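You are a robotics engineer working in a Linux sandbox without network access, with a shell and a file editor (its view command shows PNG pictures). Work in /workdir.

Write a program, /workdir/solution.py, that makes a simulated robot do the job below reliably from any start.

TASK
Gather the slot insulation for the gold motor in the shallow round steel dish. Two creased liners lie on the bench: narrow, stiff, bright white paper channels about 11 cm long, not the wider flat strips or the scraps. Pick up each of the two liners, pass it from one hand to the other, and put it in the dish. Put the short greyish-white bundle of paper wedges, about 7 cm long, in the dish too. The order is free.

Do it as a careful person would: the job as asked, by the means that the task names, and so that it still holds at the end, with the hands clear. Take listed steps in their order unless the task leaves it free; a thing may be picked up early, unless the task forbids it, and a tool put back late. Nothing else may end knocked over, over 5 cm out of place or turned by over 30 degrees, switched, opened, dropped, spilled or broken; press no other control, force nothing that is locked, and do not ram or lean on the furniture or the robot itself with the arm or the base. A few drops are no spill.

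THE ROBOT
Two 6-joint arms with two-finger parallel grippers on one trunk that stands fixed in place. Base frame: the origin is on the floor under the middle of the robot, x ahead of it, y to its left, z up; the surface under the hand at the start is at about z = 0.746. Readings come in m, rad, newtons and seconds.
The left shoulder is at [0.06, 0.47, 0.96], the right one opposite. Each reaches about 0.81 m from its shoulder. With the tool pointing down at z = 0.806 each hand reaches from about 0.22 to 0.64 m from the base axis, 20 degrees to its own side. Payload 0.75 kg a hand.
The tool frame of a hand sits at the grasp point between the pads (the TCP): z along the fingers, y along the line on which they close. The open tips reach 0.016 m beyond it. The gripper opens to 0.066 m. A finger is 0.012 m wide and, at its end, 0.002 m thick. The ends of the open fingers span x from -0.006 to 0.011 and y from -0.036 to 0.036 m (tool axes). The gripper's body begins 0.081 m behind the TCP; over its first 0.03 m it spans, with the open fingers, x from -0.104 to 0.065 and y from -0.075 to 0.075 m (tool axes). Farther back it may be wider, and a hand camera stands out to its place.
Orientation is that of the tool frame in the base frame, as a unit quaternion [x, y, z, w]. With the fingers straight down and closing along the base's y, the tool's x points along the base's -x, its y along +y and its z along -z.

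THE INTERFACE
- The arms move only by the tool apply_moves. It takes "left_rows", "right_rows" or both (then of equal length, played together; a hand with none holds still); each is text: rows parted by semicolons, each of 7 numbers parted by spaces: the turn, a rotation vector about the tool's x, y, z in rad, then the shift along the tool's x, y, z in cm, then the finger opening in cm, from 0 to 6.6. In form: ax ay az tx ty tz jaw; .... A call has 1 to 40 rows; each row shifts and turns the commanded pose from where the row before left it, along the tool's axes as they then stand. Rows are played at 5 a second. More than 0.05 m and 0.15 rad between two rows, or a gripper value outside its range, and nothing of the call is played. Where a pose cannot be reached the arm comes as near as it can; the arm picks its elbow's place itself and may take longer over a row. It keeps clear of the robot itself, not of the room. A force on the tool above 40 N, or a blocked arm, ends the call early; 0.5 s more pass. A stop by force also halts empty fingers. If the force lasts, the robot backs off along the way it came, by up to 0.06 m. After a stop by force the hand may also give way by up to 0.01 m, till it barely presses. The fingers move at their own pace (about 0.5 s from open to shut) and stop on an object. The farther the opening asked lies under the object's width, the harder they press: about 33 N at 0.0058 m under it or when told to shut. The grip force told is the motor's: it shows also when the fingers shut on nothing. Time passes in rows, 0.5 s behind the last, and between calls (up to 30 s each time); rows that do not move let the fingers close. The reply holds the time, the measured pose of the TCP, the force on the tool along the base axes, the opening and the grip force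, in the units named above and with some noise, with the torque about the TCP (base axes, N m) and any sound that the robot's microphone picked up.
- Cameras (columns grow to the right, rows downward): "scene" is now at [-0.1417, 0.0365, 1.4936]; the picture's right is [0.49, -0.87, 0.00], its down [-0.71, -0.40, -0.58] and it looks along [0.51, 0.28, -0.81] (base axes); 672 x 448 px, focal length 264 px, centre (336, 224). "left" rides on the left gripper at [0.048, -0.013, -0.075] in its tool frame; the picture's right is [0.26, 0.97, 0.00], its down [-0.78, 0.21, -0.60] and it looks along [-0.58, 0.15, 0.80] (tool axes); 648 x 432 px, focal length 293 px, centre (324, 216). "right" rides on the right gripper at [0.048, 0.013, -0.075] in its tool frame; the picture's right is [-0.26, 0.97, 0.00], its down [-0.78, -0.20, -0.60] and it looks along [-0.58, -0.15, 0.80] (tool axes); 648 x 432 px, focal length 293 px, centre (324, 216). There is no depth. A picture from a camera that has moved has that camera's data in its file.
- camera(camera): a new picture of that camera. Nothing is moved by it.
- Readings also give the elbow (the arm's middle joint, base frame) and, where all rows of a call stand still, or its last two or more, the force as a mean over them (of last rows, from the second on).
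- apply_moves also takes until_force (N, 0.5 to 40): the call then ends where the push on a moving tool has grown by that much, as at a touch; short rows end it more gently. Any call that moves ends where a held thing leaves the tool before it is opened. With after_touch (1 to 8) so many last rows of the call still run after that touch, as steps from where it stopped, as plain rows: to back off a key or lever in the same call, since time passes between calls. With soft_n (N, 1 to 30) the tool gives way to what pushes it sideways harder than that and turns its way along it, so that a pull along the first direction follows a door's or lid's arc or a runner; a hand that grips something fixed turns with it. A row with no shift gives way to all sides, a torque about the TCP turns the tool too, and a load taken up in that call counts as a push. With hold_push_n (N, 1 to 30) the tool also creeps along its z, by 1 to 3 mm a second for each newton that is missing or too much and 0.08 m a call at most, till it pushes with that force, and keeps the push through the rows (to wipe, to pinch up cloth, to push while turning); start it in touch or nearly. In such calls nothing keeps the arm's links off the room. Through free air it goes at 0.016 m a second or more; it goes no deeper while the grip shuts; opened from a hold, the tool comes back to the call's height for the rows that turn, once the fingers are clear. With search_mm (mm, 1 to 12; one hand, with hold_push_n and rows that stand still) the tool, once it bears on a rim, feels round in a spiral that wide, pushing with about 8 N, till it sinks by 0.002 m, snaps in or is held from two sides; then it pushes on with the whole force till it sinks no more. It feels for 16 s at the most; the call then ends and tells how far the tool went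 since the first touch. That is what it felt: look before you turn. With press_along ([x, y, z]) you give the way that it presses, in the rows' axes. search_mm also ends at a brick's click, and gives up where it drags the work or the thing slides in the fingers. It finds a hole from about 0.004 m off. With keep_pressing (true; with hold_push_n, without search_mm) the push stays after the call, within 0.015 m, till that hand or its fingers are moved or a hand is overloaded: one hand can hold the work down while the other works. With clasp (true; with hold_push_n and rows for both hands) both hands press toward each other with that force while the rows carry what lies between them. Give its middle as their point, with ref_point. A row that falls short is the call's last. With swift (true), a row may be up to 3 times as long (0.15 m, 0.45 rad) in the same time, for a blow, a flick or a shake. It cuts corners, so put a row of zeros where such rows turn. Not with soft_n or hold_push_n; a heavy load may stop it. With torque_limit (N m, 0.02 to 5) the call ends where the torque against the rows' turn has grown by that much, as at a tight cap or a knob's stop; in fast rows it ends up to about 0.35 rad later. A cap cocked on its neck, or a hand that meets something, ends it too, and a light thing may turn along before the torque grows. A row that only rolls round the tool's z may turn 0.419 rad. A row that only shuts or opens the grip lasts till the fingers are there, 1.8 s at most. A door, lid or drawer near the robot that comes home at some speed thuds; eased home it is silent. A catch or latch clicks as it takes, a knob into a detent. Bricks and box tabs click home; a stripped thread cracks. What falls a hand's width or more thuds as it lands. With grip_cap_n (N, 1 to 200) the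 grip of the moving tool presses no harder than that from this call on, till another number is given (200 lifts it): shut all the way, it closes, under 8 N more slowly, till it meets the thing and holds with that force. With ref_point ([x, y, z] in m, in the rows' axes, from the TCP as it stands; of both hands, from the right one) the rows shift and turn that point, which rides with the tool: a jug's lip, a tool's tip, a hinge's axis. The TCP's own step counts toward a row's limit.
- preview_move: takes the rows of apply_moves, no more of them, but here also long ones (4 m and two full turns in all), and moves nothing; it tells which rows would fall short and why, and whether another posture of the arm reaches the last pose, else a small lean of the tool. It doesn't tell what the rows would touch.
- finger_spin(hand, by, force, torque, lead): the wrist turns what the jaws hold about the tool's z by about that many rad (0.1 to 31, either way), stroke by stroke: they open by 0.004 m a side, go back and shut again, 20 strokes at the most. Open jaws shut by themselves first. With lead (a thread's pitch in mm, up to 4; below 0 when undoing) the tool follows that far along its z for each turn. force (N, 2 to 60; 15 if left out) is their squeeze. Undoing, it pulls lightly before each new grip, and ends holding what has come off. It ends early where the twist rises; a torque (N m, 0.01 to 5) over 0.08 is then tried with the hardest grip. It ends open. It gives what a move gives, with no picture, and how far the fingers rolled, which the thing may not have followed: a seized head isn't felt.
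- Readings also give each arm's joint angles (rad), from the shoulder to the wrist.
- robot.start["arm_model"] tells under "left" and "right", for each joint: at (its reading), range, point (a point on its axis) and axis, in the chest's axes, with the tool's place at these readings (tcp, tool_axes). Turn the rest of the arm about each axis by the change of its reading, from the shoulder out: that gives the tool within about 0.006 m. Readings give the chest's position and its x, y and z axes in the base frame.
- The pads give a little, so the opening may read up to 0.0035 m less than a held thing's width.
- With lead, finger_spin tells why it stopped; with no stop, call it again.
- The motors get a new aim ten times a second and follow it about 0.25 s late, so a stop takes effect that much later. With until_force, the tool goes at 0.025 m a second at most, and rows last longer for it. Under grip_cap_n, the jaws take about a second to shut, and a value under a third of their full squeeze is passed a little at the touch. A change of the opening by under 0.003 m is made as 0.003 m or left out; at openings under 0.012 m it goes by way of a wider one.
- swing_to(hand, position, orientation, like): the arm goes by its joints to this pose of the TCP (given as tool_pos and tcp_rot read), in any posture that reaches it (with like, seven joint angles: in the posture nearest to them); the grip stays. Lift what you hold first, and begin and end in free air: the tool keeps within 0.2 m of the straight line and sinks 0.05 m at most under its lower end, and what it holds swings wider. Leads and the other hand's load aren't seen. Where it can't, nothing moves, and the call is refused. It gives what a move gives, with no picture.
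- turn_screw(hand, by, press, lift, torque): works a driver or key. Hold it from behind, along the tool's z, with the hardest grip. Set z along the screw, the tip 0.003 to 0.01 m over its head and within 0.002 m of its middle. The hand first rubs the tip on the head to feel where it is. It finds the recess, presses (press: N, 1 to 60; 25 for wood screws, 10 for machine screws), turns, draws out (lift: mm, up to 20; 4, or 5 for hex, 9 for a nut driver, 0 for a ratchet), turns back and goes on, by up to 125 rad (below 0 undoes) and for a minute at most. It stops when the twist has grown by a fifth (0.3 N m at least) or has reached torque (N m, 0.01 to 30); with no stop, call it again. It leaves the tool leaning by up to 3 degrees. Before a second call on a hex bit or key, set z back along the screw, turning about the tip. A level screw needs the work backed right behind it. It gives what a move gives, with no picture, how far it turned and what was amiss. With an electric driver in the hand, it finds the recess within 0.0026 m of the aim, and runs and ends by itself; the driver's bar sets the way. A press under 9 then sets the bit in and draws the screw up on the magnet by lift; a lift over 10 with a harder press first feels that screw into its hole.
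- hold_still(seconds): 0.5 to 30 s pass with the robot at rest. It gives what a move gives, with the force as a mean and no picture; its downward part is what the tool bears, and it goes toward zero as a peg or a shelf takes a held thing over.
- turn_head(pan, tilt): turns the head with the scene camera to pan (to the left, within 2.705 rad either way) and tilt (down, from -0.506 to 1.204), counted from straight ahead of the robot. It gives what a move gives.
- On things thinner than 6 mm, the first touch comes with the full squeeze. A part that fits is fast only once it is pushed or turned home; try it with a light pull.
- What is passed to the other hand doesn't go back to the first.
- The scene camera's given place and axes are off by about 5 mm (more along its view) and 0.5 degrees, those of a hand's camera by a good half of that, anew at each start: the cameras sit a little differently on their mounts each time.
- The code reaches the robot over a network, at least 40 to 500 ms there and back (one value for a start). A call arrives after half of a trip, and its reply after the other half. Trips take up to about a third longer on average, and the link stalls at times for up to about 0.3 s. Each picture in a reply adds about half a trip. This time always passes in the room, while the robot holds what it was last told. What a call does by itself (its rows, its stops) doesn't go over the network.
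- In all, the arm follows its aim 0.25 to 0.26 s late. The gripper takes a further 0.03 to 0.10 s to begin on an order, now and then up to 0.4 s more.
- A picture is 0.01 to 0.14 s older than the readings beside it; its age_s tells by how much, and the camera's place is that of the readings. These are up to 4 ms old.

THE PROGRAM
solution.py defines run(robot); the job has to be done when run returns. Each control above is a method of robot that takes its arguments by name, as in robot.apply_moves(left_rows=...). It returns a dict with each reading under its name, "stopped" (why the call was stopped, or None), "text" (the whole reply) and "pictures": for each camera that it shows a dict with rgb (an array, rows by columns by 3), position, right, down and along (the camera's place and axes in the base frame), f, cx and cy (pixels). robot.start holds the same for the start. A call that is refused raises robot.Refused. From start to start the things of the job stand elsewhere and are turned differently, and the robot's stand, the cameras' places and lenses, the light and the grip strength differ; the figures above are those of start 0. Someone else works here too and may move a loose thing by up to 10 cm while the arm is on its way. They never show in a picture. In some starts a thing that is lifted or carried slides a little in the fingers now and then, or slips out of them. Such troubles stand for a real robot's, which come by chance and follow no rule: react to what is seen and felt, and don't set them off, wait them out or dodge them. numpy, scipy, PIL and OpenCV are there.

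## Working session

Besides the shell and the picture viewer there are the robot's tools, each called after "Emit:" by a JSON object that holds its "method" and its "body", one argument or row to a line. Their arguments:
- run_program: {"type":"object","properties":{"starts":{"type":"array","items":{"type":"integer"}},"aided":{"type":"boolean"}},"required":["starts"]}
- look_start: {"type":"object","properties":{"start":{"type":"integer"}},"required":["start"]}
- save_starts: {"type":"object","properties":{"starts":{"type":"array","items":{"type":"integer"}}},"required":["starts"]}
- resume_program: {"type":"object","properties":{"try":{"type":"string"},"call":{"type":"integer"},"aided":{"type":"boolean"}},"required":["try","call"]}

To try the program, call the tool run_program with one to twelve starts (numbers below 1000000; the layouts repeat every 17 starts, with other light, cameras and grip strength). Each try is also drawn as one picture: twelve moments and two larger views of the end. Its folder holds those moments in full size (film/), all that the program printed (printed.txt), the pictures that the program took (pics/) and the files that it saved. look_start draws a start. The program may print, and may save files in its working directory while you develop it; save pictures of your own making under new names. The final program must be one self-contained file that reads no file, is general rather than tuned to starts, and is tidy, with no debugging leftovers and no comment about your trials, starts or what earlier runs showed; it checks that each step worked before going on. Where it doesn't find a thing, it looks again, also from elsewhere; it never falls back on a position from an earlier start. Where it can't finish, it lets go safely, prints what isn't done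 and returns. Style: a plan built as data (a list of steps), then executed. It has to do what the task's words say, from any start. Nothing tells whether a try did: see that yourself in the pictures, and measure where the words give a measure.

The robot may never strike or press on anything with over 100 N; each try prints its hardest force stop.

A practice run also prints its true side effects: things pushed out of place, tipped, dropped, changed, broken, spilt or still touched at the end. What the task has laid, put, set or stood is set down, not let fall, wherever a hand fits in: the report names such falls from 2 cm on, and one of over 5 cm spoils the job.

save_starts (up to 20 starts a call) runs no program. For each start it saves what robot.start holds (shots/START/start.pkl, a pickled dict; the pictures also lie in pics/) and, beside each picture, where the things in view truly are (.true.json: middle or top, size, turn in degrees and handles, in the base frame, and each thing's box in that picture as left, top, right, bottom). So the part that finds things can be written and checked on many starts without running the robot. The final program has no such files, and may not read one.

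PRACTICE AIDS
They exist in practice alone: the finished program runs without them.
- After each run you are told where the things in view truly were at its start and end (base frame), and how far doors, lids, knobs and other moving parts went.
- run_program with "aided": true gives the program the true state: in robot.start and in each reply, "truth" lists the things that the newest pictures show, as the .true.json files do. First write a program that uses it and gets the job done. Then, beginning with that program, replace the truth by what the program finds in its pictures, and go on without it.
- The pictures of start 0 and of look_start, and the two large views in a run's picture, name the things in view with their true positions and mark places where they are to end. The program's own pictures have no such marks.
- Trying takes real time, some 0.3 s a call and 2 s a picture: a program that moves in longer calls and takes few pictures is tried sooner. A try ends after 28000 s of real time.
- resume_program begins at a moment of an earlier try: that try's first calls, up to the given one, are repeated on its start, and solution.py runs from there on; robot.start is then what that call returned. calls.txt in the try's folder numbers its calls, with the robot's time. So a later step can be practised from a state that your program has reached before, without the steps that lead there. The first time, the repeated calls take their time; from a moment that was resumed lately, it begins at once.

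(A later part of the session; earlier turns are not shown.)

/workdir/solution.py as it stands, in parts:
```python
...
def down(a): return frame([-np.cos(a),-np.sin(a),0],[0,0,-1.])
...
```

View /workdir/pics/v.png

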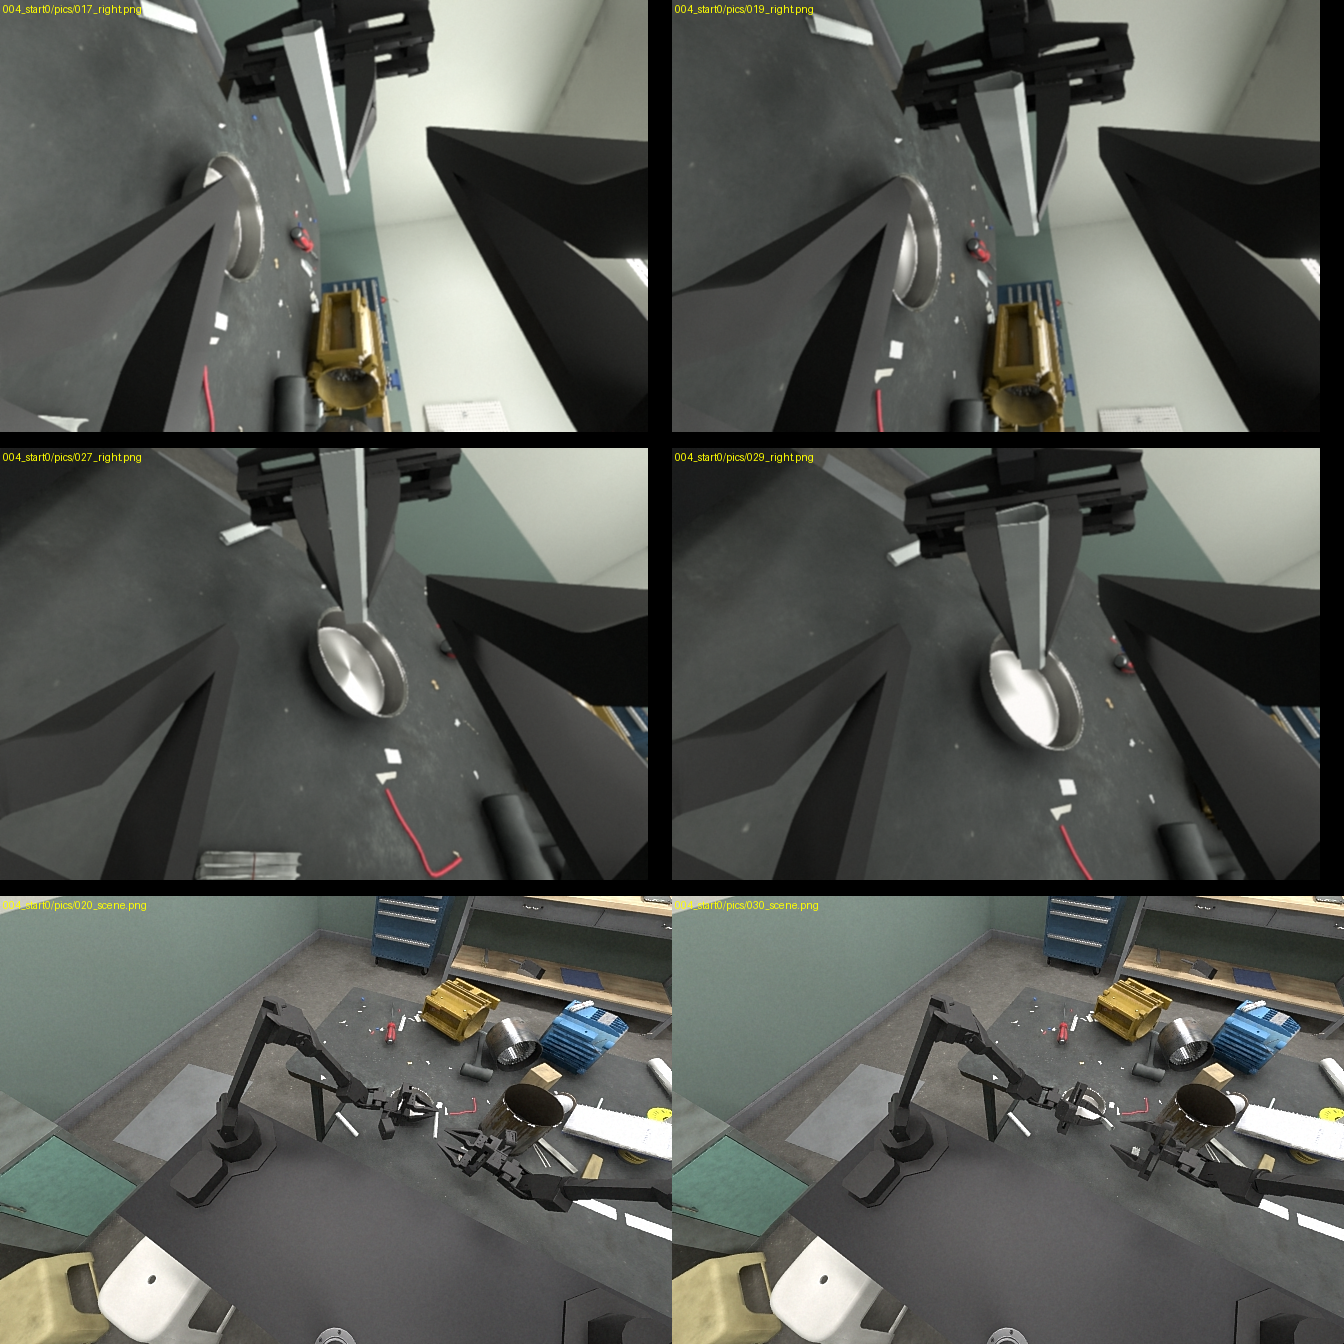

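```bash
cd /workdir; cat > dev/zoom.py <<'E'
import sys,cv2,numpy as np
def zoom(f,x0,y0,x1,y1,s,gamma=1,grid=20):
    a=cv2.imread(f)[y0:y1,x0:x1].astype(np.float32)/255
    a=(cv2.resize(a**gamma,None,fx=s,fy=s,interpolation=cv2.INTER_CUBIC).clip(0,1)*255).astype(np.uint8)
    for x in range(-(-x0//grid)*grid,x1,grid):
        u=int((x-x0+.5)*s);cv2.line(a,(u,0),(u,8),(0,255,255));cv2.putText(a,str(x),(u-12,20),0,.35,(0,255,255))
        for y in range(-(-y0//grid)*grid,y1,grid): cv2.circle(a,(u,int((y-y0+.5)*s)),1,(0,255,255))
    for y in range(-(-y0//grid)*grid,y1,grid):
        v=int((y-y0+.5)*s);cv2.line(a,(0,v),(8,v),(0,255,255));cv2.putText(a,str(y),(10,v+4),0,.35,(0,255,255))
    return a
E
python3 -c "
import sys;sys.path.insert(0,'dev')
from zoom import *
f='runs/002_start0/pics/009_left.png'
a=np.hstack([zoom(f,170,105,270,205,6,.5,10),zoom(f,390,155,490,255,6,.5,10)])
g='runs/004_start0/pics/019_right.png';h='runs/004_start0/pics/029_right.png'
b=np.hstack([zoom(g,290,55,365,105,8,.7,10),zoom(h,312,40,387,90,8,.7,10)])
cv2.imwrite('pics/z.png',np.vstack([a,b]))"
```

```text
(no output)
```

View /workdir/pics/z.png

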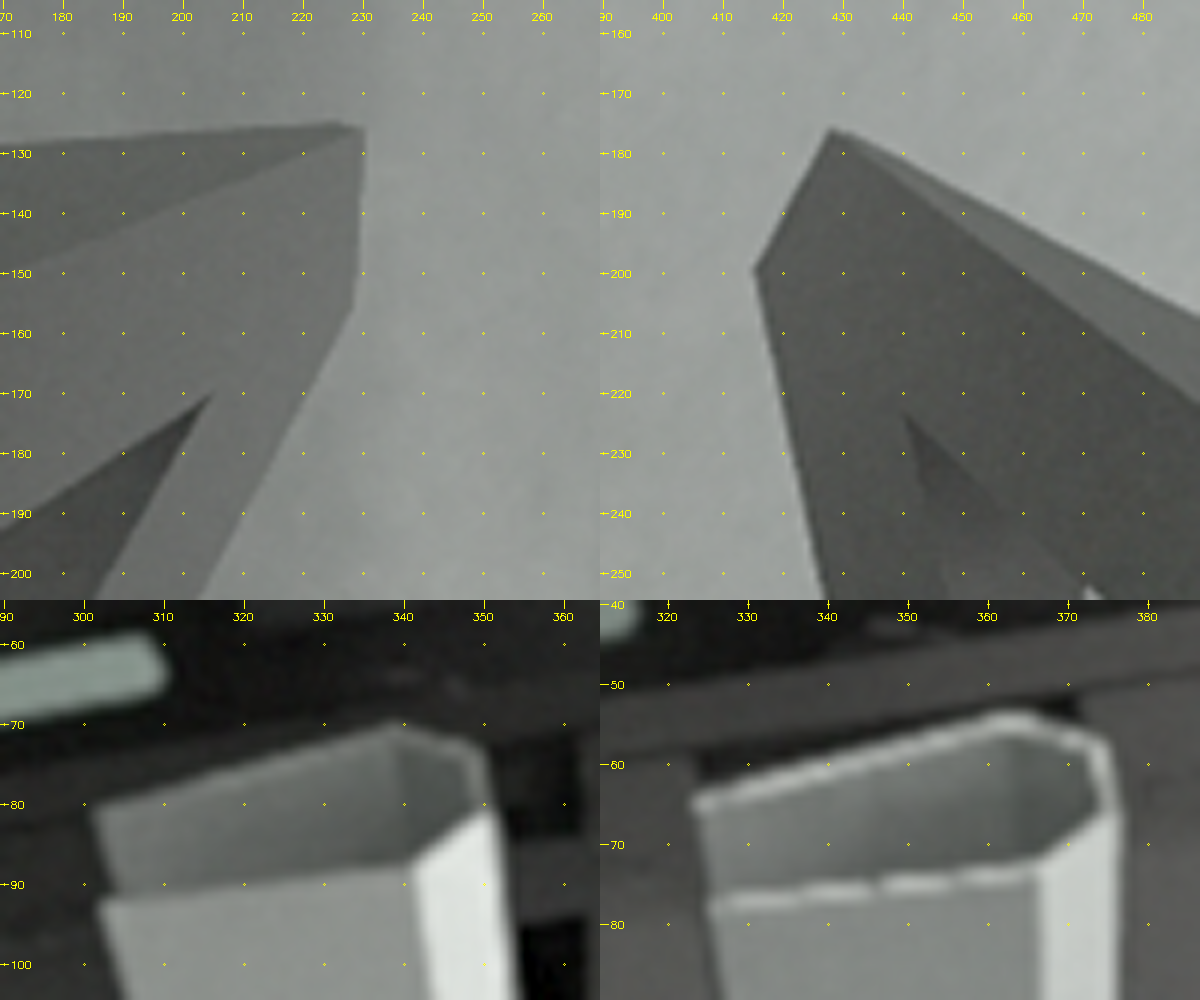

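```bash
cd /workdir; cat > dev/fingfit.py <<'E'
import pickle,numpy as np,cv2
from scipy.spatial.transform import Rotation as Rot
from scipy.optimize import least_squares
from scipy.ndimage import map_coordinates
np.set_printoptions(precision=2,suppress=True,linewidth=170)
def load(s,h):
    d=pickle.load(open(f'shots/{s}/start.pkl','rb'));p=d['pictures'][h]
    r=Rot.from_quat(d[h+'_tcp_rot']).as_matrix()
    return dict(g=cv2.GaussianBlur(p['rgb'].astype(np.float32).mean(2),(0,0),.8),t=r.T@(p['position']-d[h+'_tool_pos']),M=r.T@np.column_stack([p['right'],p['down'],p['along']]),h=h,s=s)
def proj(P,c,e):
    q=(P-c['t']-e[:3])@c['M']@Rot.from_rotvec(e[3:]).as_matrix();return q[:,:2]/q[:,2:]*293+[323.5,215.5]
def segs(m):
    xa,xb,xc,xd,yd,t,y0,z0=m;out=[]
    for s in(-1,1):
        A=np.array([xa,s*y0,z0]);B=np.array([xb,s*y0,z0]);A2=A+[0,s*t,0];C=np.array([xc,s*y0,-.02]);D=np.array([xd,s*(y0+yd),-.006])
        for a,b in((D,A2),(A,B),(B,C)): out.append((a,b) if s<0 else (b,a))
    return out
c=load(0,'left')
obs=[[(170,128.5),(225,125)],[(230,126),(228.5,156)],[(228.5,156),(203,204)],[(431,176.5),(489,207)],[(428,176),(415,199)],[(415,199),(427,254)]]
def res(m,c,e,obs):
    r=[]
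    for (a,b),o in zip(segs(m),obs):
        if len(o)==0: continue
        u=proj(np.array([a,b]),c,e);d=u[1]-u[0];n=np.array([d[1],-d[0]])/np.linalg.norm(d);r+=list((np.array(o)-u[0])@n)
    return np.array(r)
m0=np.array([.006,-.006,-.006,.011,.01,.002,.033,.016]);ms=np.array([.002,.002,.01,.003,.01,.001,.0003,.003])
es=np.array([.003]*3+[.005]*3)
r=least_squares(lambda x:np.r_[res(x[:8],c,x[8:],obs)/.5,(x[:8]-m0)/ms,x[8:]/es],np.r_[m0,np.zeros(6)]);print(r.x*1e3,r.cost);m=r.x[:8]
def samples(m,c,e):
    U=[];N=[]
    for a,b in segs(m):
        u=proj(a+np.linspace(.12,.88,12)[:,None]*(b-a),c,e);d=u[-1]-u[0];U.append(u);N.append(np.array([d[1],-d[0]])/np.linalg.norm(d))
    return U,N
def edges(m,c,e,reach):
    out=[];s=np.arange(-reach,reach+.01,.25)
    for u,n in zip(*samples(m,c,e)):
        P=u[:,None]+s[None,:,None]*n;v=np.gradient(map_coordinates(c['g'],[P[...,1],P[...,0]],order=3),axis=1)*4
        k=v.argmax(1);ok=v.max(1)>6;out.append((u+s[k][:,None]*n)[ok])
    return out
C=[load(s,h) for h in('left','right') for s in range(17)];E=[];O=[]
for c in C:
    e=np.zeros(6)
    for reach in(22,10,3):
        o=edges(m,c,e,reach);e=least_squares(lambda x:np.r_[res(m,c,x,o),x/es],e,loss='cauchy',f_scale=reach/5).x
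    E.append(e);O.append(edges(m,c,e,2))
def f(x):
    r=np.concatenate([res(x[:8],c,x[8+6*i:14+6*i],o) for i,(c,o) in enumerate(zip(C,O))])
    return np.r_[r,(x[:8]-m0)/ms,(x[8:].reshape(-1,6)/es).ravel()]
r=least_squares(f,np.r_[m,np.ravel(E)],x_scale=1e-3,max_nfev=8)
print(r.x[:8]*1e3,np.sqrt(np.mean(r.fun[:-212]**2)));E=r.x[8:].reshape(-1,6)*1e3;print(E[:17].mean(0),E[17:].mean(0),E.std(0),np.abs(E).max(0))
print(np.mean([c['t'] for c in C[:17]],0)*1e3,np.mean([c['t'] for c in C[17:]],0)*1e3)
E
time python3 dev/fingfit.py
```

```text
[ 5.98 -4.03 -9.91 11.1   7.18  1.61 33.11 14.44 -4.14  0.78  1.55  1.59 -9.88 -6.45] 10.834512738424177
[ 8.55 -2.58 -8.39 13.97  3.43 -2.23 33.13 15.48] 0.4058439961934713
[ -0.53   1.19  -0.02   3.18  -5.95 -11.34] [-0.43 -0.27  0.02  2.82  6.8  12.05] [ 1.83  2.11  2.73  1.46  6.86 12.3 ] [ 4.34  4.2   7.11  6.54 11.7  18.89]
[ 48.08 -13.45 -75.14] [ 48.47  12.43 -76.04]
real	0m10.127s
user	0m10.957s
sys	0m0.173s
```

```bash
cd /workdir; cat > dev/fingfit2.py <<'E'
src=open('dev/fingfit.py').read()
src=src[:src.index('def f(x):')];exec(src)
O=[edges(m,c,e,3) for c,e in zip(C,E)]
def segs2(m,h):
    xa,xb,z0=m[:3];out=[]
    for s in(-1,1):
        near=(s<0)==(h=='left');t,yd,yb,yc=m[3:7] if near else m[7:11]
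        A=np.array([xa,s*.033,z0]);B=np.array([xb,s*yb,z0]);A2=np.array([xa,s*t,z0]);C=np.array([-.008,s*yc,-.02]);D=np.array([.012,s*yd,-.006])
        for a,b in((D,A2),(A,B),(B,C)): out.append((a,b) if s<0 else (b,a))
    return out
def res2(m,c,e,obs):
    r=[]
    for (a,b),o in zip(segs2(m,c['h']),obs):
        if len(o)==0: continue
        u=proj(np.array([a,b]),c,e);d=u[1]-u[0];n=np.array([d[1],-d[0]])/np.linalg.norm(d);r+=list((np.array(o)-u[0])@n)
    return np.array(r)
m0=np.array([.006,-.006,.016]+[.035,.04,.033,.033]*2);ms=np.array([.005]*11)
def f(x):
    r=np.concatenate([res2(x[:11],c,x[11+6*i:17+6*i],o) for i,(c,o) in enumerate(zip(C,O))])
    return np.r_[r,(x[:11]-m0)/ms,(x[11:].reshape(-1,6)/es).ravel()]
r=least_squares(f,np.r_[m0,np.ravel(E)],x_scale=1e-3,max_nfev=10,loss='soft_l1')
print(r.x[:11]*1e3,np.sqrt(np.mean(r.fun[:-215]**2)));E=r.x[11:].reshape(-1,6)*1e3;print(E[:17].mean(0),E[17:].mean(0),E.std(0),np.abs(E).max(0));print(E[0],E[17])
E
time python3 dev/fingfit2.py
python3 -c "
import sys;sys.path.insert(0,'dev')
from zoom import *
a=np.hstack([zoom('shots/0/pics/000_left.png',115,75,265,225,4,1,10),zoom('runs/004_start0/pics/027_right.png',285,135,435,285,4,1,10)])
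b=np.hstack([zoom('shots/3/pics/000_scene.png',362,177,437,252,8,1,10),zoom('shots/0/pics/000_scene.png',374,172,449,247,8,1,10)])
cv2.imwrite('pics/z.png',np.vstack([a,b]))"
```

```text
[ 5.98 -4.03 -9.91 11.1   7.18  1.61 33.11 14.44 -4.14  0.78  1.55  1.59 -9.88 -6.45] 10.834512738424177
[ 6.22 -4.1  14.67 34.94 38.74 33.2  32.67 34.77 38.32 33.21 32.18] 0.4109064080195301
[ -1.32   3.67  -1.12   7.35 -29.86  -7.93] [-1.07 -3.01 -1.05  5.8  32.99  8.47] [ 1.78  3.66  2.82  6.47 33.37  9.18] [ 5.29  5.8   6.97 22.52 51.92 16.17]
[ -3.09   3.79   1.38   2.92 -38.58  -9.21] [-3.47 -3.57  1.98  2.74 21.25  4.09]
real	0m12.178s
user	0m13.394s
sys	0m0.129s
```

View /workdir/pics/z.png

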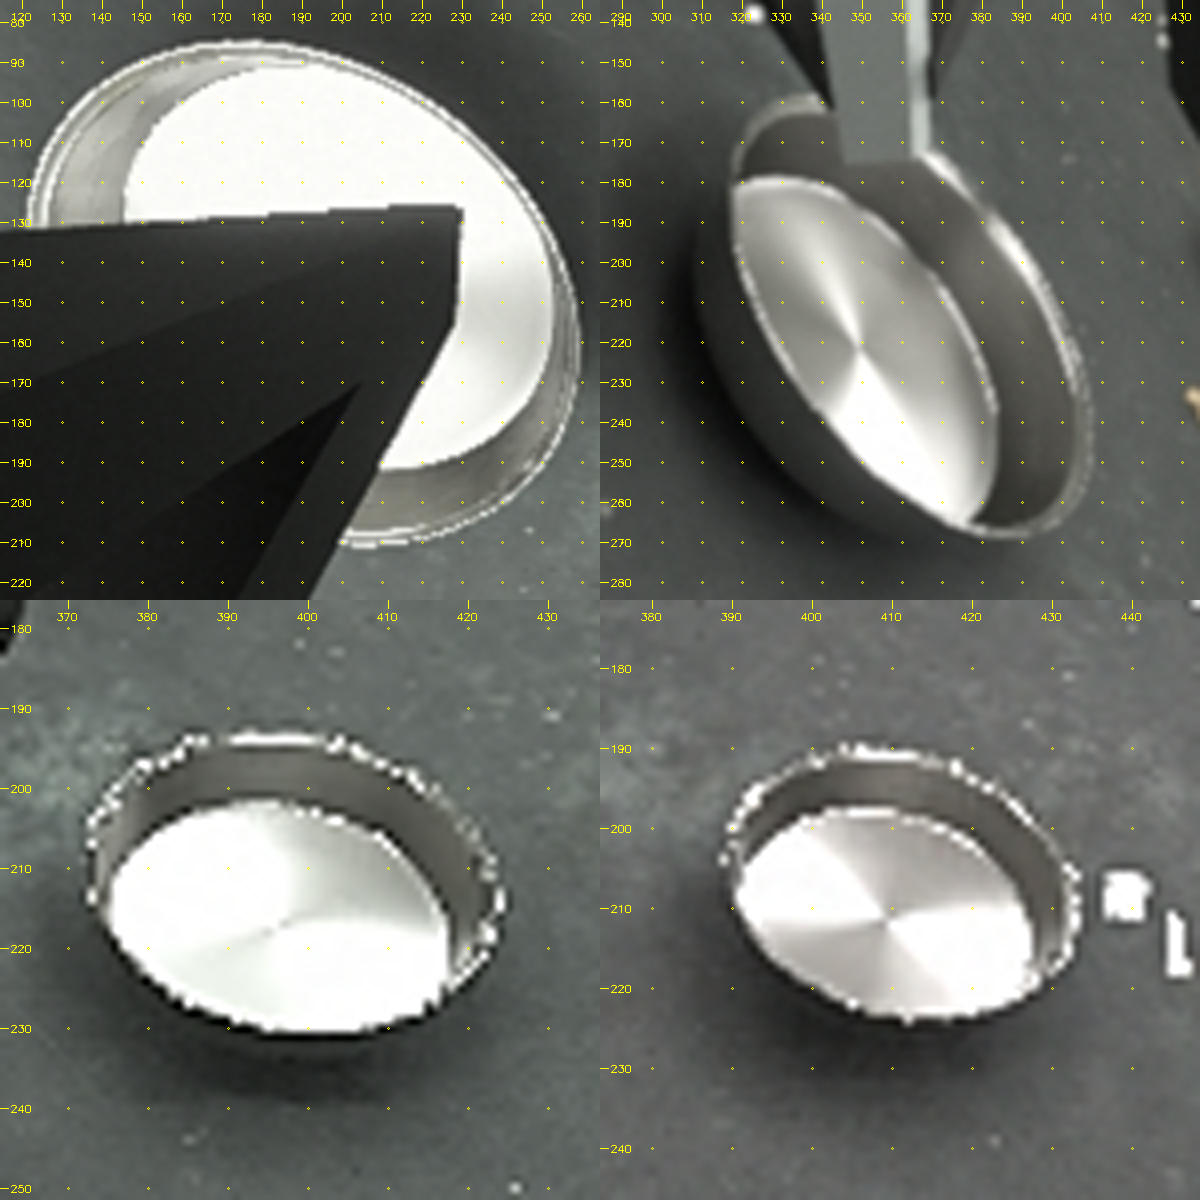

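```bash
cd /workdir; cat > dev/fingfit2.py <<'E'
src=open('dev/fingfit.py').read()
src=src[:src.index('def f(x):')];exec(src)
O=[edges(m,c,e,3) for c,e in zip(C,E)]
def segs2(m,h):
    out=[];z0=.016
    for s in(-1,1):
        near=(s<0)==(h=='left');xa,yd,ya,xb,yb,xc=m[:6] if near else m[6:12]
        A=np.array([xa,s*ya,z0]);B=np.array([xb,s*yb,z0]);A2=np.array([xa,s*.035,z0]);C=np.array([-.008,s*xc,-.02]);D=np.array([.0105,s*yd,-.006])
        for a,b in((D,A2),(A,B),(B,C)): out.append((a,b) if s<0 else (b,a))
    return out
def res2(m,c,e,obs):
    r=[]
    for (a,b),o in zip(segs2(m,c['h']),obs):
        if len(o)==0: continue
        u=proj(np.array([a,b]),c,np.r_[e,0,0,0]);d=u[1]-u[0];n=np.array([d[1],-d[0]])/np.linalg.norm(d);r+=list((np.array(o)-u[0])@n)
    return np.array(r)
m0=np.array([.006,.04,.033,-.006,.033,.033]*2);ms=np.array([.02]*12)
def f(x):
    r=np.concatenate([res2(x[:12],c,x[12+3*i:15+3*i],o) for i,(c,o) in enumerate(zip(C,O))])
    return np.r_[r,(x[:12]-m0)/ms,x[12:].reshape(-1,3).mean(0)*1e5]
r=least_squares(f,np.r_[m0,np.zeros(102)],x_scale=1e-3,max_nfev=10)
r=least_squares(f,r.x,x_scale=1e-3,max_nfev=10,loss='soft_l1')
print(r.x[:12]*1e3,np.sqrt(np.mean(r.fun[:-15]**2)));E=r.x[12:].reshape(-1,3)*1e3;print(E[:17].mean(0),E[17:].mean(0),E.std(0),np.abs(E).max(0));print(E[0],E[17])
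E
python3 dev/fingfit2.py
cat > dev/plate.py <<'E'
import pickle,numpy as np,json,cv2
from scipy.optimize import least_squares
from scipy.ndimage import map_coordinates
def cam(s): return pickle.load(open(f'shots/{s}/start.pkl','rb'))['pictures']['scene']
def bp(p,u,v,z):
    d=p['right']*(u-335.5)/p['f']+p['down']*(v-223.5)/p['f']+p['along'];return (p['position']+d*(z-p['position'][2])/d[2]).round(3)
for s,pts in {6:[(100,351),(500,333)],5:[(300,312),(600,400)],16:[(165,248),(400,318),(19,425)],12:[(604,332),(300,246)],7:[(536,260),(300,225)]}.items():
    print(s,[bp(cam(s),u,v,.833) for u,v in pts])
# dish: ridge of rim, edge of floor
out=[]
for s in (0,1,3,4,6,7,9,10,13,14,16):
    p=cam(s);t=[t for t in json.load(open(f'shots/{s}/pics/000_scene.true.json'))['things'] if 'dish' in t['name']][0]
    g=cv2.GaussianBlur(p['rgb'].astype(np.float32).mean(2),(0,0),.7);M=np.array([p['right'],p['down'],p['along']])
    a=np.linspace(0,2*np.pi,72,endpoint=False);c=np.array(t['centre']);c[2]=t['foot_top_z'][0]
    v=c-p['position'];far=np.cos(a-np.arctan2(v[1],v[0]))>-.1
    def ring(r,z,d):
        q=(c+d+np.c_[r*np.cos(a),r*np.sin(a),z+0*a]-p['position'])@M.T;u=q[:,:2]/q[:,2:]*p['f']+[335.5,223.5];return map_coordinates(g,[u[:,1],u[:,0]],order=1)
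    best=max(((ring(rf-.002,.003,d)-ring(rf+.002,.003,d))[far].mean()+(2*ring(rr,.041,d)-ring(rr+.004,.041,d)-ring(rr-.004,.041,d))[far].mean()+(ring(rr,.041,d)-ring(rr+.004,.041,d))[~far].mean(),rf,rr,*d[:2]) for rf in np.arange(.061,.07,.001) for rr in np.arange(.07,.076,.001) for d in [np.array([x,y,0]) for x in np.arange(-.012,.0121,.001) for y in np.arange(-.012,.0121,.001)][::1] if abs(rr-rf-.008)<.0025)
    print(s,np.round(best,3))
E
time python3 dev/plate.py
```

```text
[ 5.98 -4.03 -9.91 11.1   7.18  1.61 33.11 14.44 -4.14  0.78  1.55  1.59 -9.88 -6.45] 10.834512738424177
[ 8.06 49.85 34.79 -2.55 34.73 35.69  7.08 48.36 32.13 -2.76 32.12 30.6 ] 0.516133890457268
[-0.03 -1.3   0.  ] [ 0.03  2.29 -0.  ] [2.05 2.85 2.79] [4.71 7.27 6.97]
[-2.44 -1.91  2.32] [-2.29  0.35  2.71]
6 [array([0.167, 0.501, 0.833]), array([ 0.171, -0.392,  0.833])]
5 [array([0.198, 0.196, 0.833]), array([ 0.164, -0.47 ,  0.833])]
16 [array([0.178, 0.591, 0.833]), array([ 0.177, -0.028,  0.833]), array([-0.233,  0.594,  0.833])]
12 [array([-0.239, -0.617,  0.833]), array([ 0.205, -0.064,  0.833])]
7 [array([-0.244, -0.6  ,  0.833]), array([ 0.182, -0.138,  0.833])]
0 [ 1.44284e+02  6.70000e-02  7.30000e-02  1.00000e-03 -3.00000e-03]
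1 [ 1.65004e+02  6.60000e-02  7.20000e-02 -2.00000e-03 -2.00000e-03]
3 [ 1.60281e+02  6.70000e-02  7.30000e-02 -2.00000e-03  3.00000e-03]
4 [ 1.54342e+02  6.60000e-02  7.20000e-02 -6.00000e-03 -3.00000e-03]
6 [ 1.70501e+02  6.60000e-02  7.20000e-02 -1.10000e-02  2.00000e-03]
7 [1.3739e+02 6.8000e-02 7.4000e-02 0.0000e+00 0.0000e+00]
9 [1.56484e+02 6.70000e-02 7.30000e-02 0.00000e+00 0.00000e+00]
10 [ 1.31553e+02  6.60000e-02  7.20000e-02 -6.00000e-03  1.00000e-03]
13 [ 8.4384e+01  6.4000e-02  7.0000e-02  1.2000e-02 -1.2000e-02]
14 [ 1.49993e+02  6.60000e-02  7.20000e-02 -3.00000e-03 -5.00000e-03]
16 [1.64226e+02 6.70000e-02 7.30000e-02 5.00000e-03 2.00000e-03]
real	0m39.357s
user	0m39.329s
sys	0m0.055s
```

```bash
cd /workdir; cat > dev/fingfit3.py <<'E'
src=open('dev/fingfit2.py').read()
src=src.replace("xa,yd,ya,xb,yb,xc=m[:6] if near else m[6:12]","xa,xb,xc,y0=m[:4];ya=yb=y0;yd,t=m[4:6] if near else m[6:8]").replace("A2=np.array([xa,s*.035,z0]);C=np.array([-.008,s*xc,-.02])","A2=np.array([t,s*.035,z0]);C=np.array([xc,s*y0,-.02])")
exec(src)
E
python3 dev/fingfit3.py | tail -3
mkdir -p src; cat > src/10_geometry.py <<'E'
# ---------------------------------------------------------------- geometry

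def pose(position=(0, 0, 0), turn=(0, 0, 0)):
    """A 4 x 4 transform from a position and a rotation vector."""
    result = np.eye(4)
    result[:3, :3] = cv2.Rodrigues(np.array(turn, float))[0]
    result[:3, 3] = position
    return result


def frame(position, axes):
    """A 4 x 4 transform from a position and its three axes, as columns."""
    u, _, vt = np.linalg.svd(axes)
    result = pose(position)
    result[:3, :3] = u @ vt
    return result


def carry(transform, points):
    return np.asarray(points) @ transform[:3, :3].T + transform[:3, 3]


def shifted(transform, offset):
    return pose(offset) @ transform


def raised(transform, height):
    return shifted(transform, (0, 0, height))


def turn_between(a, b):
    return Rotation.from_matrix(a[:3, :3].T @ b[:3, :3]).as_rotvec()


def gap(a, b):
    """The distance and the angle between two poses."""
    return norm(b[:3, 3] - a[:3, 3]), norm(turn_between(a, b))


def blend(a, b, share):
    return shifted(a @ pose(turn=turn_between(a, b) * share), (b[:3, 3] - a[:3, 3]) * share)


def eased(count):
    """Shares of a move, row by row, that begin and end slowly."""
    s = np.arange(1, count + 1) / count
    return s * s * (3 - 2 * s)


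def lying(position, yaw):
    """The pose of a thing that lies level: x along its length, z down."""
    return pose(position, (0, 0, yaw)) @ pose(turn=(np.pi, 0, 0))


def heading(transform):
    return np.arctan2(transform[1, 0], transform[0, 0])


def box_distance(points, half):
    beyond = np.abs(points) - half
    return norm(np.maximum(beyond, 0), axis=-1) + np.minimum(beyond.max(axis=-1), 0)


E
cat > src/20_arm.py <<'E'
# ---------------------------------------------------------------- the arms

class Link:
    """The robot together with its newest readings."""

    def __init__(self, robot):
        self.robot = robot
        self.readings = dict(robot.start)

    def call(self, name, **arguments):
        try:
            reply = getattr(self.robot, name)(**arguments)
        except self.robot.Refused as refusal:
            raise Setback(f"{name} was refused: {refusal}") from refusal
        self.readings.update(reply)
        return reply

    def picture(self, camera):
        return self.call("camera", camera=camera)["pictures"][camera]


class Chain:
    """Kinematics of an arm. A posture is: yaw, upper arm's pitch, elbow's bend, roll, pitch, roll."""

    def __init__(self, start, side):
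        model = start["arm_model"][side]
        chest = frame(start["chest position"], np.array(start["chest axes"]).T)
        points = carry(chest, model["point"])
        tool = chest @ frame(model["tcp"], np.array(model["tool_axes"]).T)
        self.shoulder = points[1]
        self.upper = norm(points[3] - points[1])
        self.fore = norm(points[5] - points[3])
        self.flange = pose((norm(tool[:3, 3] - points[5]), 0, 0), (0, np.pi / 2, 0))
        moving = [0, 1, 3, 4, 5, 6]
        at = np.array(model["at"])[moving]
        offsets = (self.postures(tool)[int(at[4] < 0)] - at) * (0, 1, 1, 0, 0, 0)
        self.low, self.high = np.array(model["range"])[moving].T + offsets
        self.low[2] = LEAST_BEND

    def place(self, posture):
        """The tool's pose, the elbow and the wrist in a posture."""
        yaw, pitch, bend, twist, nod, roll = posture
        elbow = pose(self.shoulder, (0, 0, yaw)) @ pose(turn=(0, pitch, 0)) @ pose((self.upper, 0, 0), (0, bend, 0))
        wrist = elbow @ pose((self.fore, 0, 0), (twist, 0, 0))
        tool = wrist @ pose(turn=(0, nod, 0)) @ pose(turn=(roll, 0, 0)) @ self.flange
        return tool, elbow[:3, 3], wrist[:3, 3]

    def postures(self, tool):
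        """Both elbow-up postures that give a pose, whatever the joints' ranges."""
        wrist = tool @ inv(self.flange)
        x, y, z = wrist[:3, 3] - self.shoulder
        cosine = (x * x + y * y + z * z - self.upper ** 2 - self.fore ** 2) / (2 * self.upper * self.fore)
        if abs(cosine) > 1:
            return []
        yaw, bend = np.arctan2(y, x), np.arccos(cosine)
        pitch = np.arctan2(-z, np.hypot(x, y)) - np.arctan2(self.fore * np.sin(bend), self.upper + self.fore * cosine)
        m = (pose(turn=(0, 0, yaw)) @ pose(turn=(0, pitch + bend, 0))).T @ wrist
        nod = np.arccos(np.clip(m[0, 0], -1, 1))
        return [np.array([yaw, pitch, bend, np.arctan2(s * m[1, 0], -s * m[2, 0]), s * nod,
                          np.arctan2(s * m[0, 1], s * m[0, 2])]) for s in (1, -1)]

    def spare(self, posture):
        """How far the nearest joint is from the end of its range."""
        return min((posture - self.low).min(), (self.high - posture).min())

    def solve(self, tool, near=None, spare=0.0):
        """The posture for a pose, with the forearm twisted least from `near`; None if out of reach."""
        twist = 0.0 if near is None else near[3]
        best = min(self.postures(tool), key=lambda posture: abs(posture[3] - twist), default=None)
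        return best if best is not None and self.spare(best) >= spare else None


class Arm:
    """Moves one arm. Each joint trails its command by friction, so the command leads by as much."""

    def __init__(self, link, side):
        self.link, self.side = link, side
        self.chain = Chain(link.robot.start, side)
        self.command = self.tool
        self.command_known = False
        self.opening = FULL_OPENING
        self.lead = {1: FRICTION_LEAD.copy(), -1: -FRICTION_LEAD}
        self.camera_offset = None
        self.load = None
        self.load_pose = None

    @property
    def tool(self):
        readings = self.link.readings
        return pose(readings[f"{self.side}_tool_pos"], Rotation.from_quat(readings[f"{self.side}_tcp_rot"]).as_rotvec())

    @property
    def width(self):
        return self.link.readings[f"{self.side}_grip_width"]

    @property
    def posture(self):
        return self.posture_at(self.tool)

    def posture_at(self, tool):
        """The posture for a pose close by, with the wrist bent the way it is now."""
        postures = self.chain.postures(tool)
        if not postures:
            raise Setback(f"the {self.side} arm is stretched to its end")
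        return postures[int(self.link.readings[f"{self.side}_joint angles"][5] < 0)]

    def play(self, poses, **options):
        """Sends the commanded pose through these poses, one row each where a row allows it."""
        rows, ends, last = [], [], self.command
        for target in poses:
            distance, angle = gap(last, target)
            count, first = int(max(distance / ROW_SHIFT, angle / ROW_TURN)) + 1, last
            for index in range(1, count + 1):
                end = blend(first, target, index / count)
                numbers = [*turn_between(last, end), *(inv(last) @ end)[:3, 3] * 100, self.opening * 100]
                rows.append(" ".join(f"{number:.6f}" for number in numbers))
                ends.append(end)
                last = end
        for first in range(0, len(rows), CALL_ROWS):
            part = slice(first, first + CALL_ROWS)
            reply = self.link.call("apply_moves", **{f"{self.side}_rows": "; ".join(rows[part])}, **options)
            self.command = ends[part][-1]
            distance, angle = gap(self.tool, self.command)
            if reply["stopped"] or distance > 0.04 or angle > 0.15:
                self.command, self.command_known = self.tool, False
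                raise Setback(reply["stopped"] or f"the {self.side} arm fell short")

    def follow(self, postures):
        """Goes through these postures and learns how far each joint trailed."""
        begin = self.posture
        lead = self.posture_at(self.command) - begin
        lead = np.clip(lead, -4 * FRICTION_LEAD, 4 * FRICTION_LEAD)
        anchor, way, poses = begin, np.zeros(6), []
        for posture in postures:
            moves = np.abs(posture - anchor) > JOINT_SLACK
            way = np.where(moves, np.sign(posture - anchor), way)
            anchor = np.where(moves, posture, anchor)
            lead = np.select([way > 0, way < 0], [self.lead[1], self.lead[-1]], lead)
            poses.append(self.chain.place(posture + lead)[0])
        self.play(poses + poses[-1:])
        reached = self.posture
        trail = postures[-1] + lead - reached
        for sign, known in self.lead.items():
            telling = (way == sign) & ((np.abs(reached - begin) > 2 * JOINT_SLACK) | (sign * (trail - known) > 0))
            telling &= np.abs(trail) < 4 * FRICTION_LEAD
            known[telling] += 0.8 * (trail - known)[telling]

    def line(self, target, pace=0.025):
        """Moves the tool straight to a pose, by about `pace` metres a row."""
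        begin, postures = self.tool, [self.posture]
        distance, angle = gap(begin, target)
        for share in eased(int(max(distance / pace, angle / 0.08)) + 2):
            postures.append(self.chain.solve(blend(begin, target, share), postures[-1]))
            if postures[-1] is None:
                raise Setback(f"the {self.side} hand does not reach that far")
        self.follow(postures[1:])

    def settle(self, target, tolerance=0.002, pace=0.012):
        """Moves to a pose, and again while the readings show that it is not there."""
        for _ in range(4):
            self.line(target, pace)
            if gap(self.tool, target)[0] < tolerance:
                break

    def swing(self, target, posture):
        """Goes to a pose given outright, after which the commanded pose is known exactly."""
        self.link.call("swing_to", hand=self.side, position=target[:3, 3].tolist(),
                       orientation=Rotation.from_matrix(target[:3, :3]).as_quat().tolist())
        self.command, self.command_known = target, True

    def touch_down(self, deepest):
        """Sinks in small steps till the hand stops following; tells whether it did."""
        height, sunk = self.tool[2, 3], 0.0
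        while sunk < deepest:
            self.play([raised(self.command, -TOUCH_STEP)] * 2)
            sunk += TOUCH_STEP
            behind = sunk - (height - self.tool[2, 3])
            if behind > TOUCH_LAG:
                self.play([raised(self.command, behind - TOUCH_LAG / 2)])
                return True
        return False

    def grip(self, opening):
        self.opening = min(opening, FULL_OPENING)
        self.play([self.command] * 2, grip_cap_n=GRIP_FORCE)


E
cat > src/00_head.py <<'E'
"""Gathers two creased slot liners and a bundle of wedges in the steel dish.

The head camera finds the things. Every grasp, hand-over and set-down is then steered by fitting
the thing's outline in the pictures of the hand that acts, since the arms' readings are only rough.
"""
from dataclasses import dataclass
from itertools import permutations, product
from typing import Callable, NamedTuple

import cv2
import numpy as np
from numpy.linalg import inv, norm
from scipy.ndimage import map_coordinates
from scipy.optimize import least_squares
from scipy.spatial.transform import Rotation

# The robot. Lengths are in m, angles in rad, forces in N.
ROW_SHIFT, ROW_TURN, CALL_ROWS = 0.048, 0.145, 40
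FULL_OPENING = 0.066
FINGER_TIP = np.array([0.0025, 0.0, 0.016])
PLATE_FRONT, PLATE_TOP = 0.18, 0.835
LEAST_BEND = 0.25
FRICTION_LEAD = np.array([0.003, 0.016, 0.009, 0.007, 0.006, 0.006])
JOINT_SLACK = np.array([0.001, 0.001, 0.0015, 0.004, 0.003, 0.006])
TOUCH_STEP, TOUCH_LAG = 0.0025, 0.003
GRIP_FORCE = 9


class Setback(Exception):
    """A step did not work out; the plan has to be made anew."""


E
cat > dev/logwrap.py <<'E'


import pickle as _pickle, time as _time
_run = run
class _Logged:
    def __init__(s, robot):
        s._r = robot; s.Refused = robot.Refused; s.start = robot.start; s.log = [('start', {}, robot.start)]
    def __getattr__(s, name):
        def call(**k):
            try: r = getattr(s._r, name)(**k)
            except s.Refused as e:
                s.log.append((name, k, str(e))); raise
            s.log.append((name, k, r)); return r
        return call
def run(robot):
    r = _Logged(robot)
    try: _run(r)
    finally: _pickle.dump(r.log, open('log.pkl', 'wb'))
E
cat > dev/exp4.py <<'E'
def run(robot):
    np.set_printoptions(precision=1,suppress=True,linewidth=200)
    link=Link(robot)
    for side in ('left','right'):
        a=Arm(link,side); T=lying(a.chain.shoulder+[.27,0,.12],np.pi)
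        try: a.swing(T,None)
        except Setback as e: print(e); a.line(T)
        print(side,(a.tool-T)[:3,3]*1e3,(a.posture_at(T)-a.posture)*1e3)
        a.play([a.command]*2)
        print(side,(a.tool-T)[:3,3]*1e3,(a.posture_at(T)-a.posture)*1e3)
    link.call('turn_head',pan=0,tilt=.95); link.picture('scene')
E
cat src/00* src/10* src/20* dev/exp4.py dev/logwrap.py > solution.py
```

```text
[  6.    -2.85  -9.45  33.48  47.68   7.24 -17.73   3.79  33.    -6.    33.    33.  ] 2.061864542985287
[-0.27  0.28 -0.02] [-0.22  0.74  0.01] [2.08 2.25 2.79] [4.72 5.76 7.01]
[-2.66 -0.36  2.38] [-2.51 -1.23  2.72]
```

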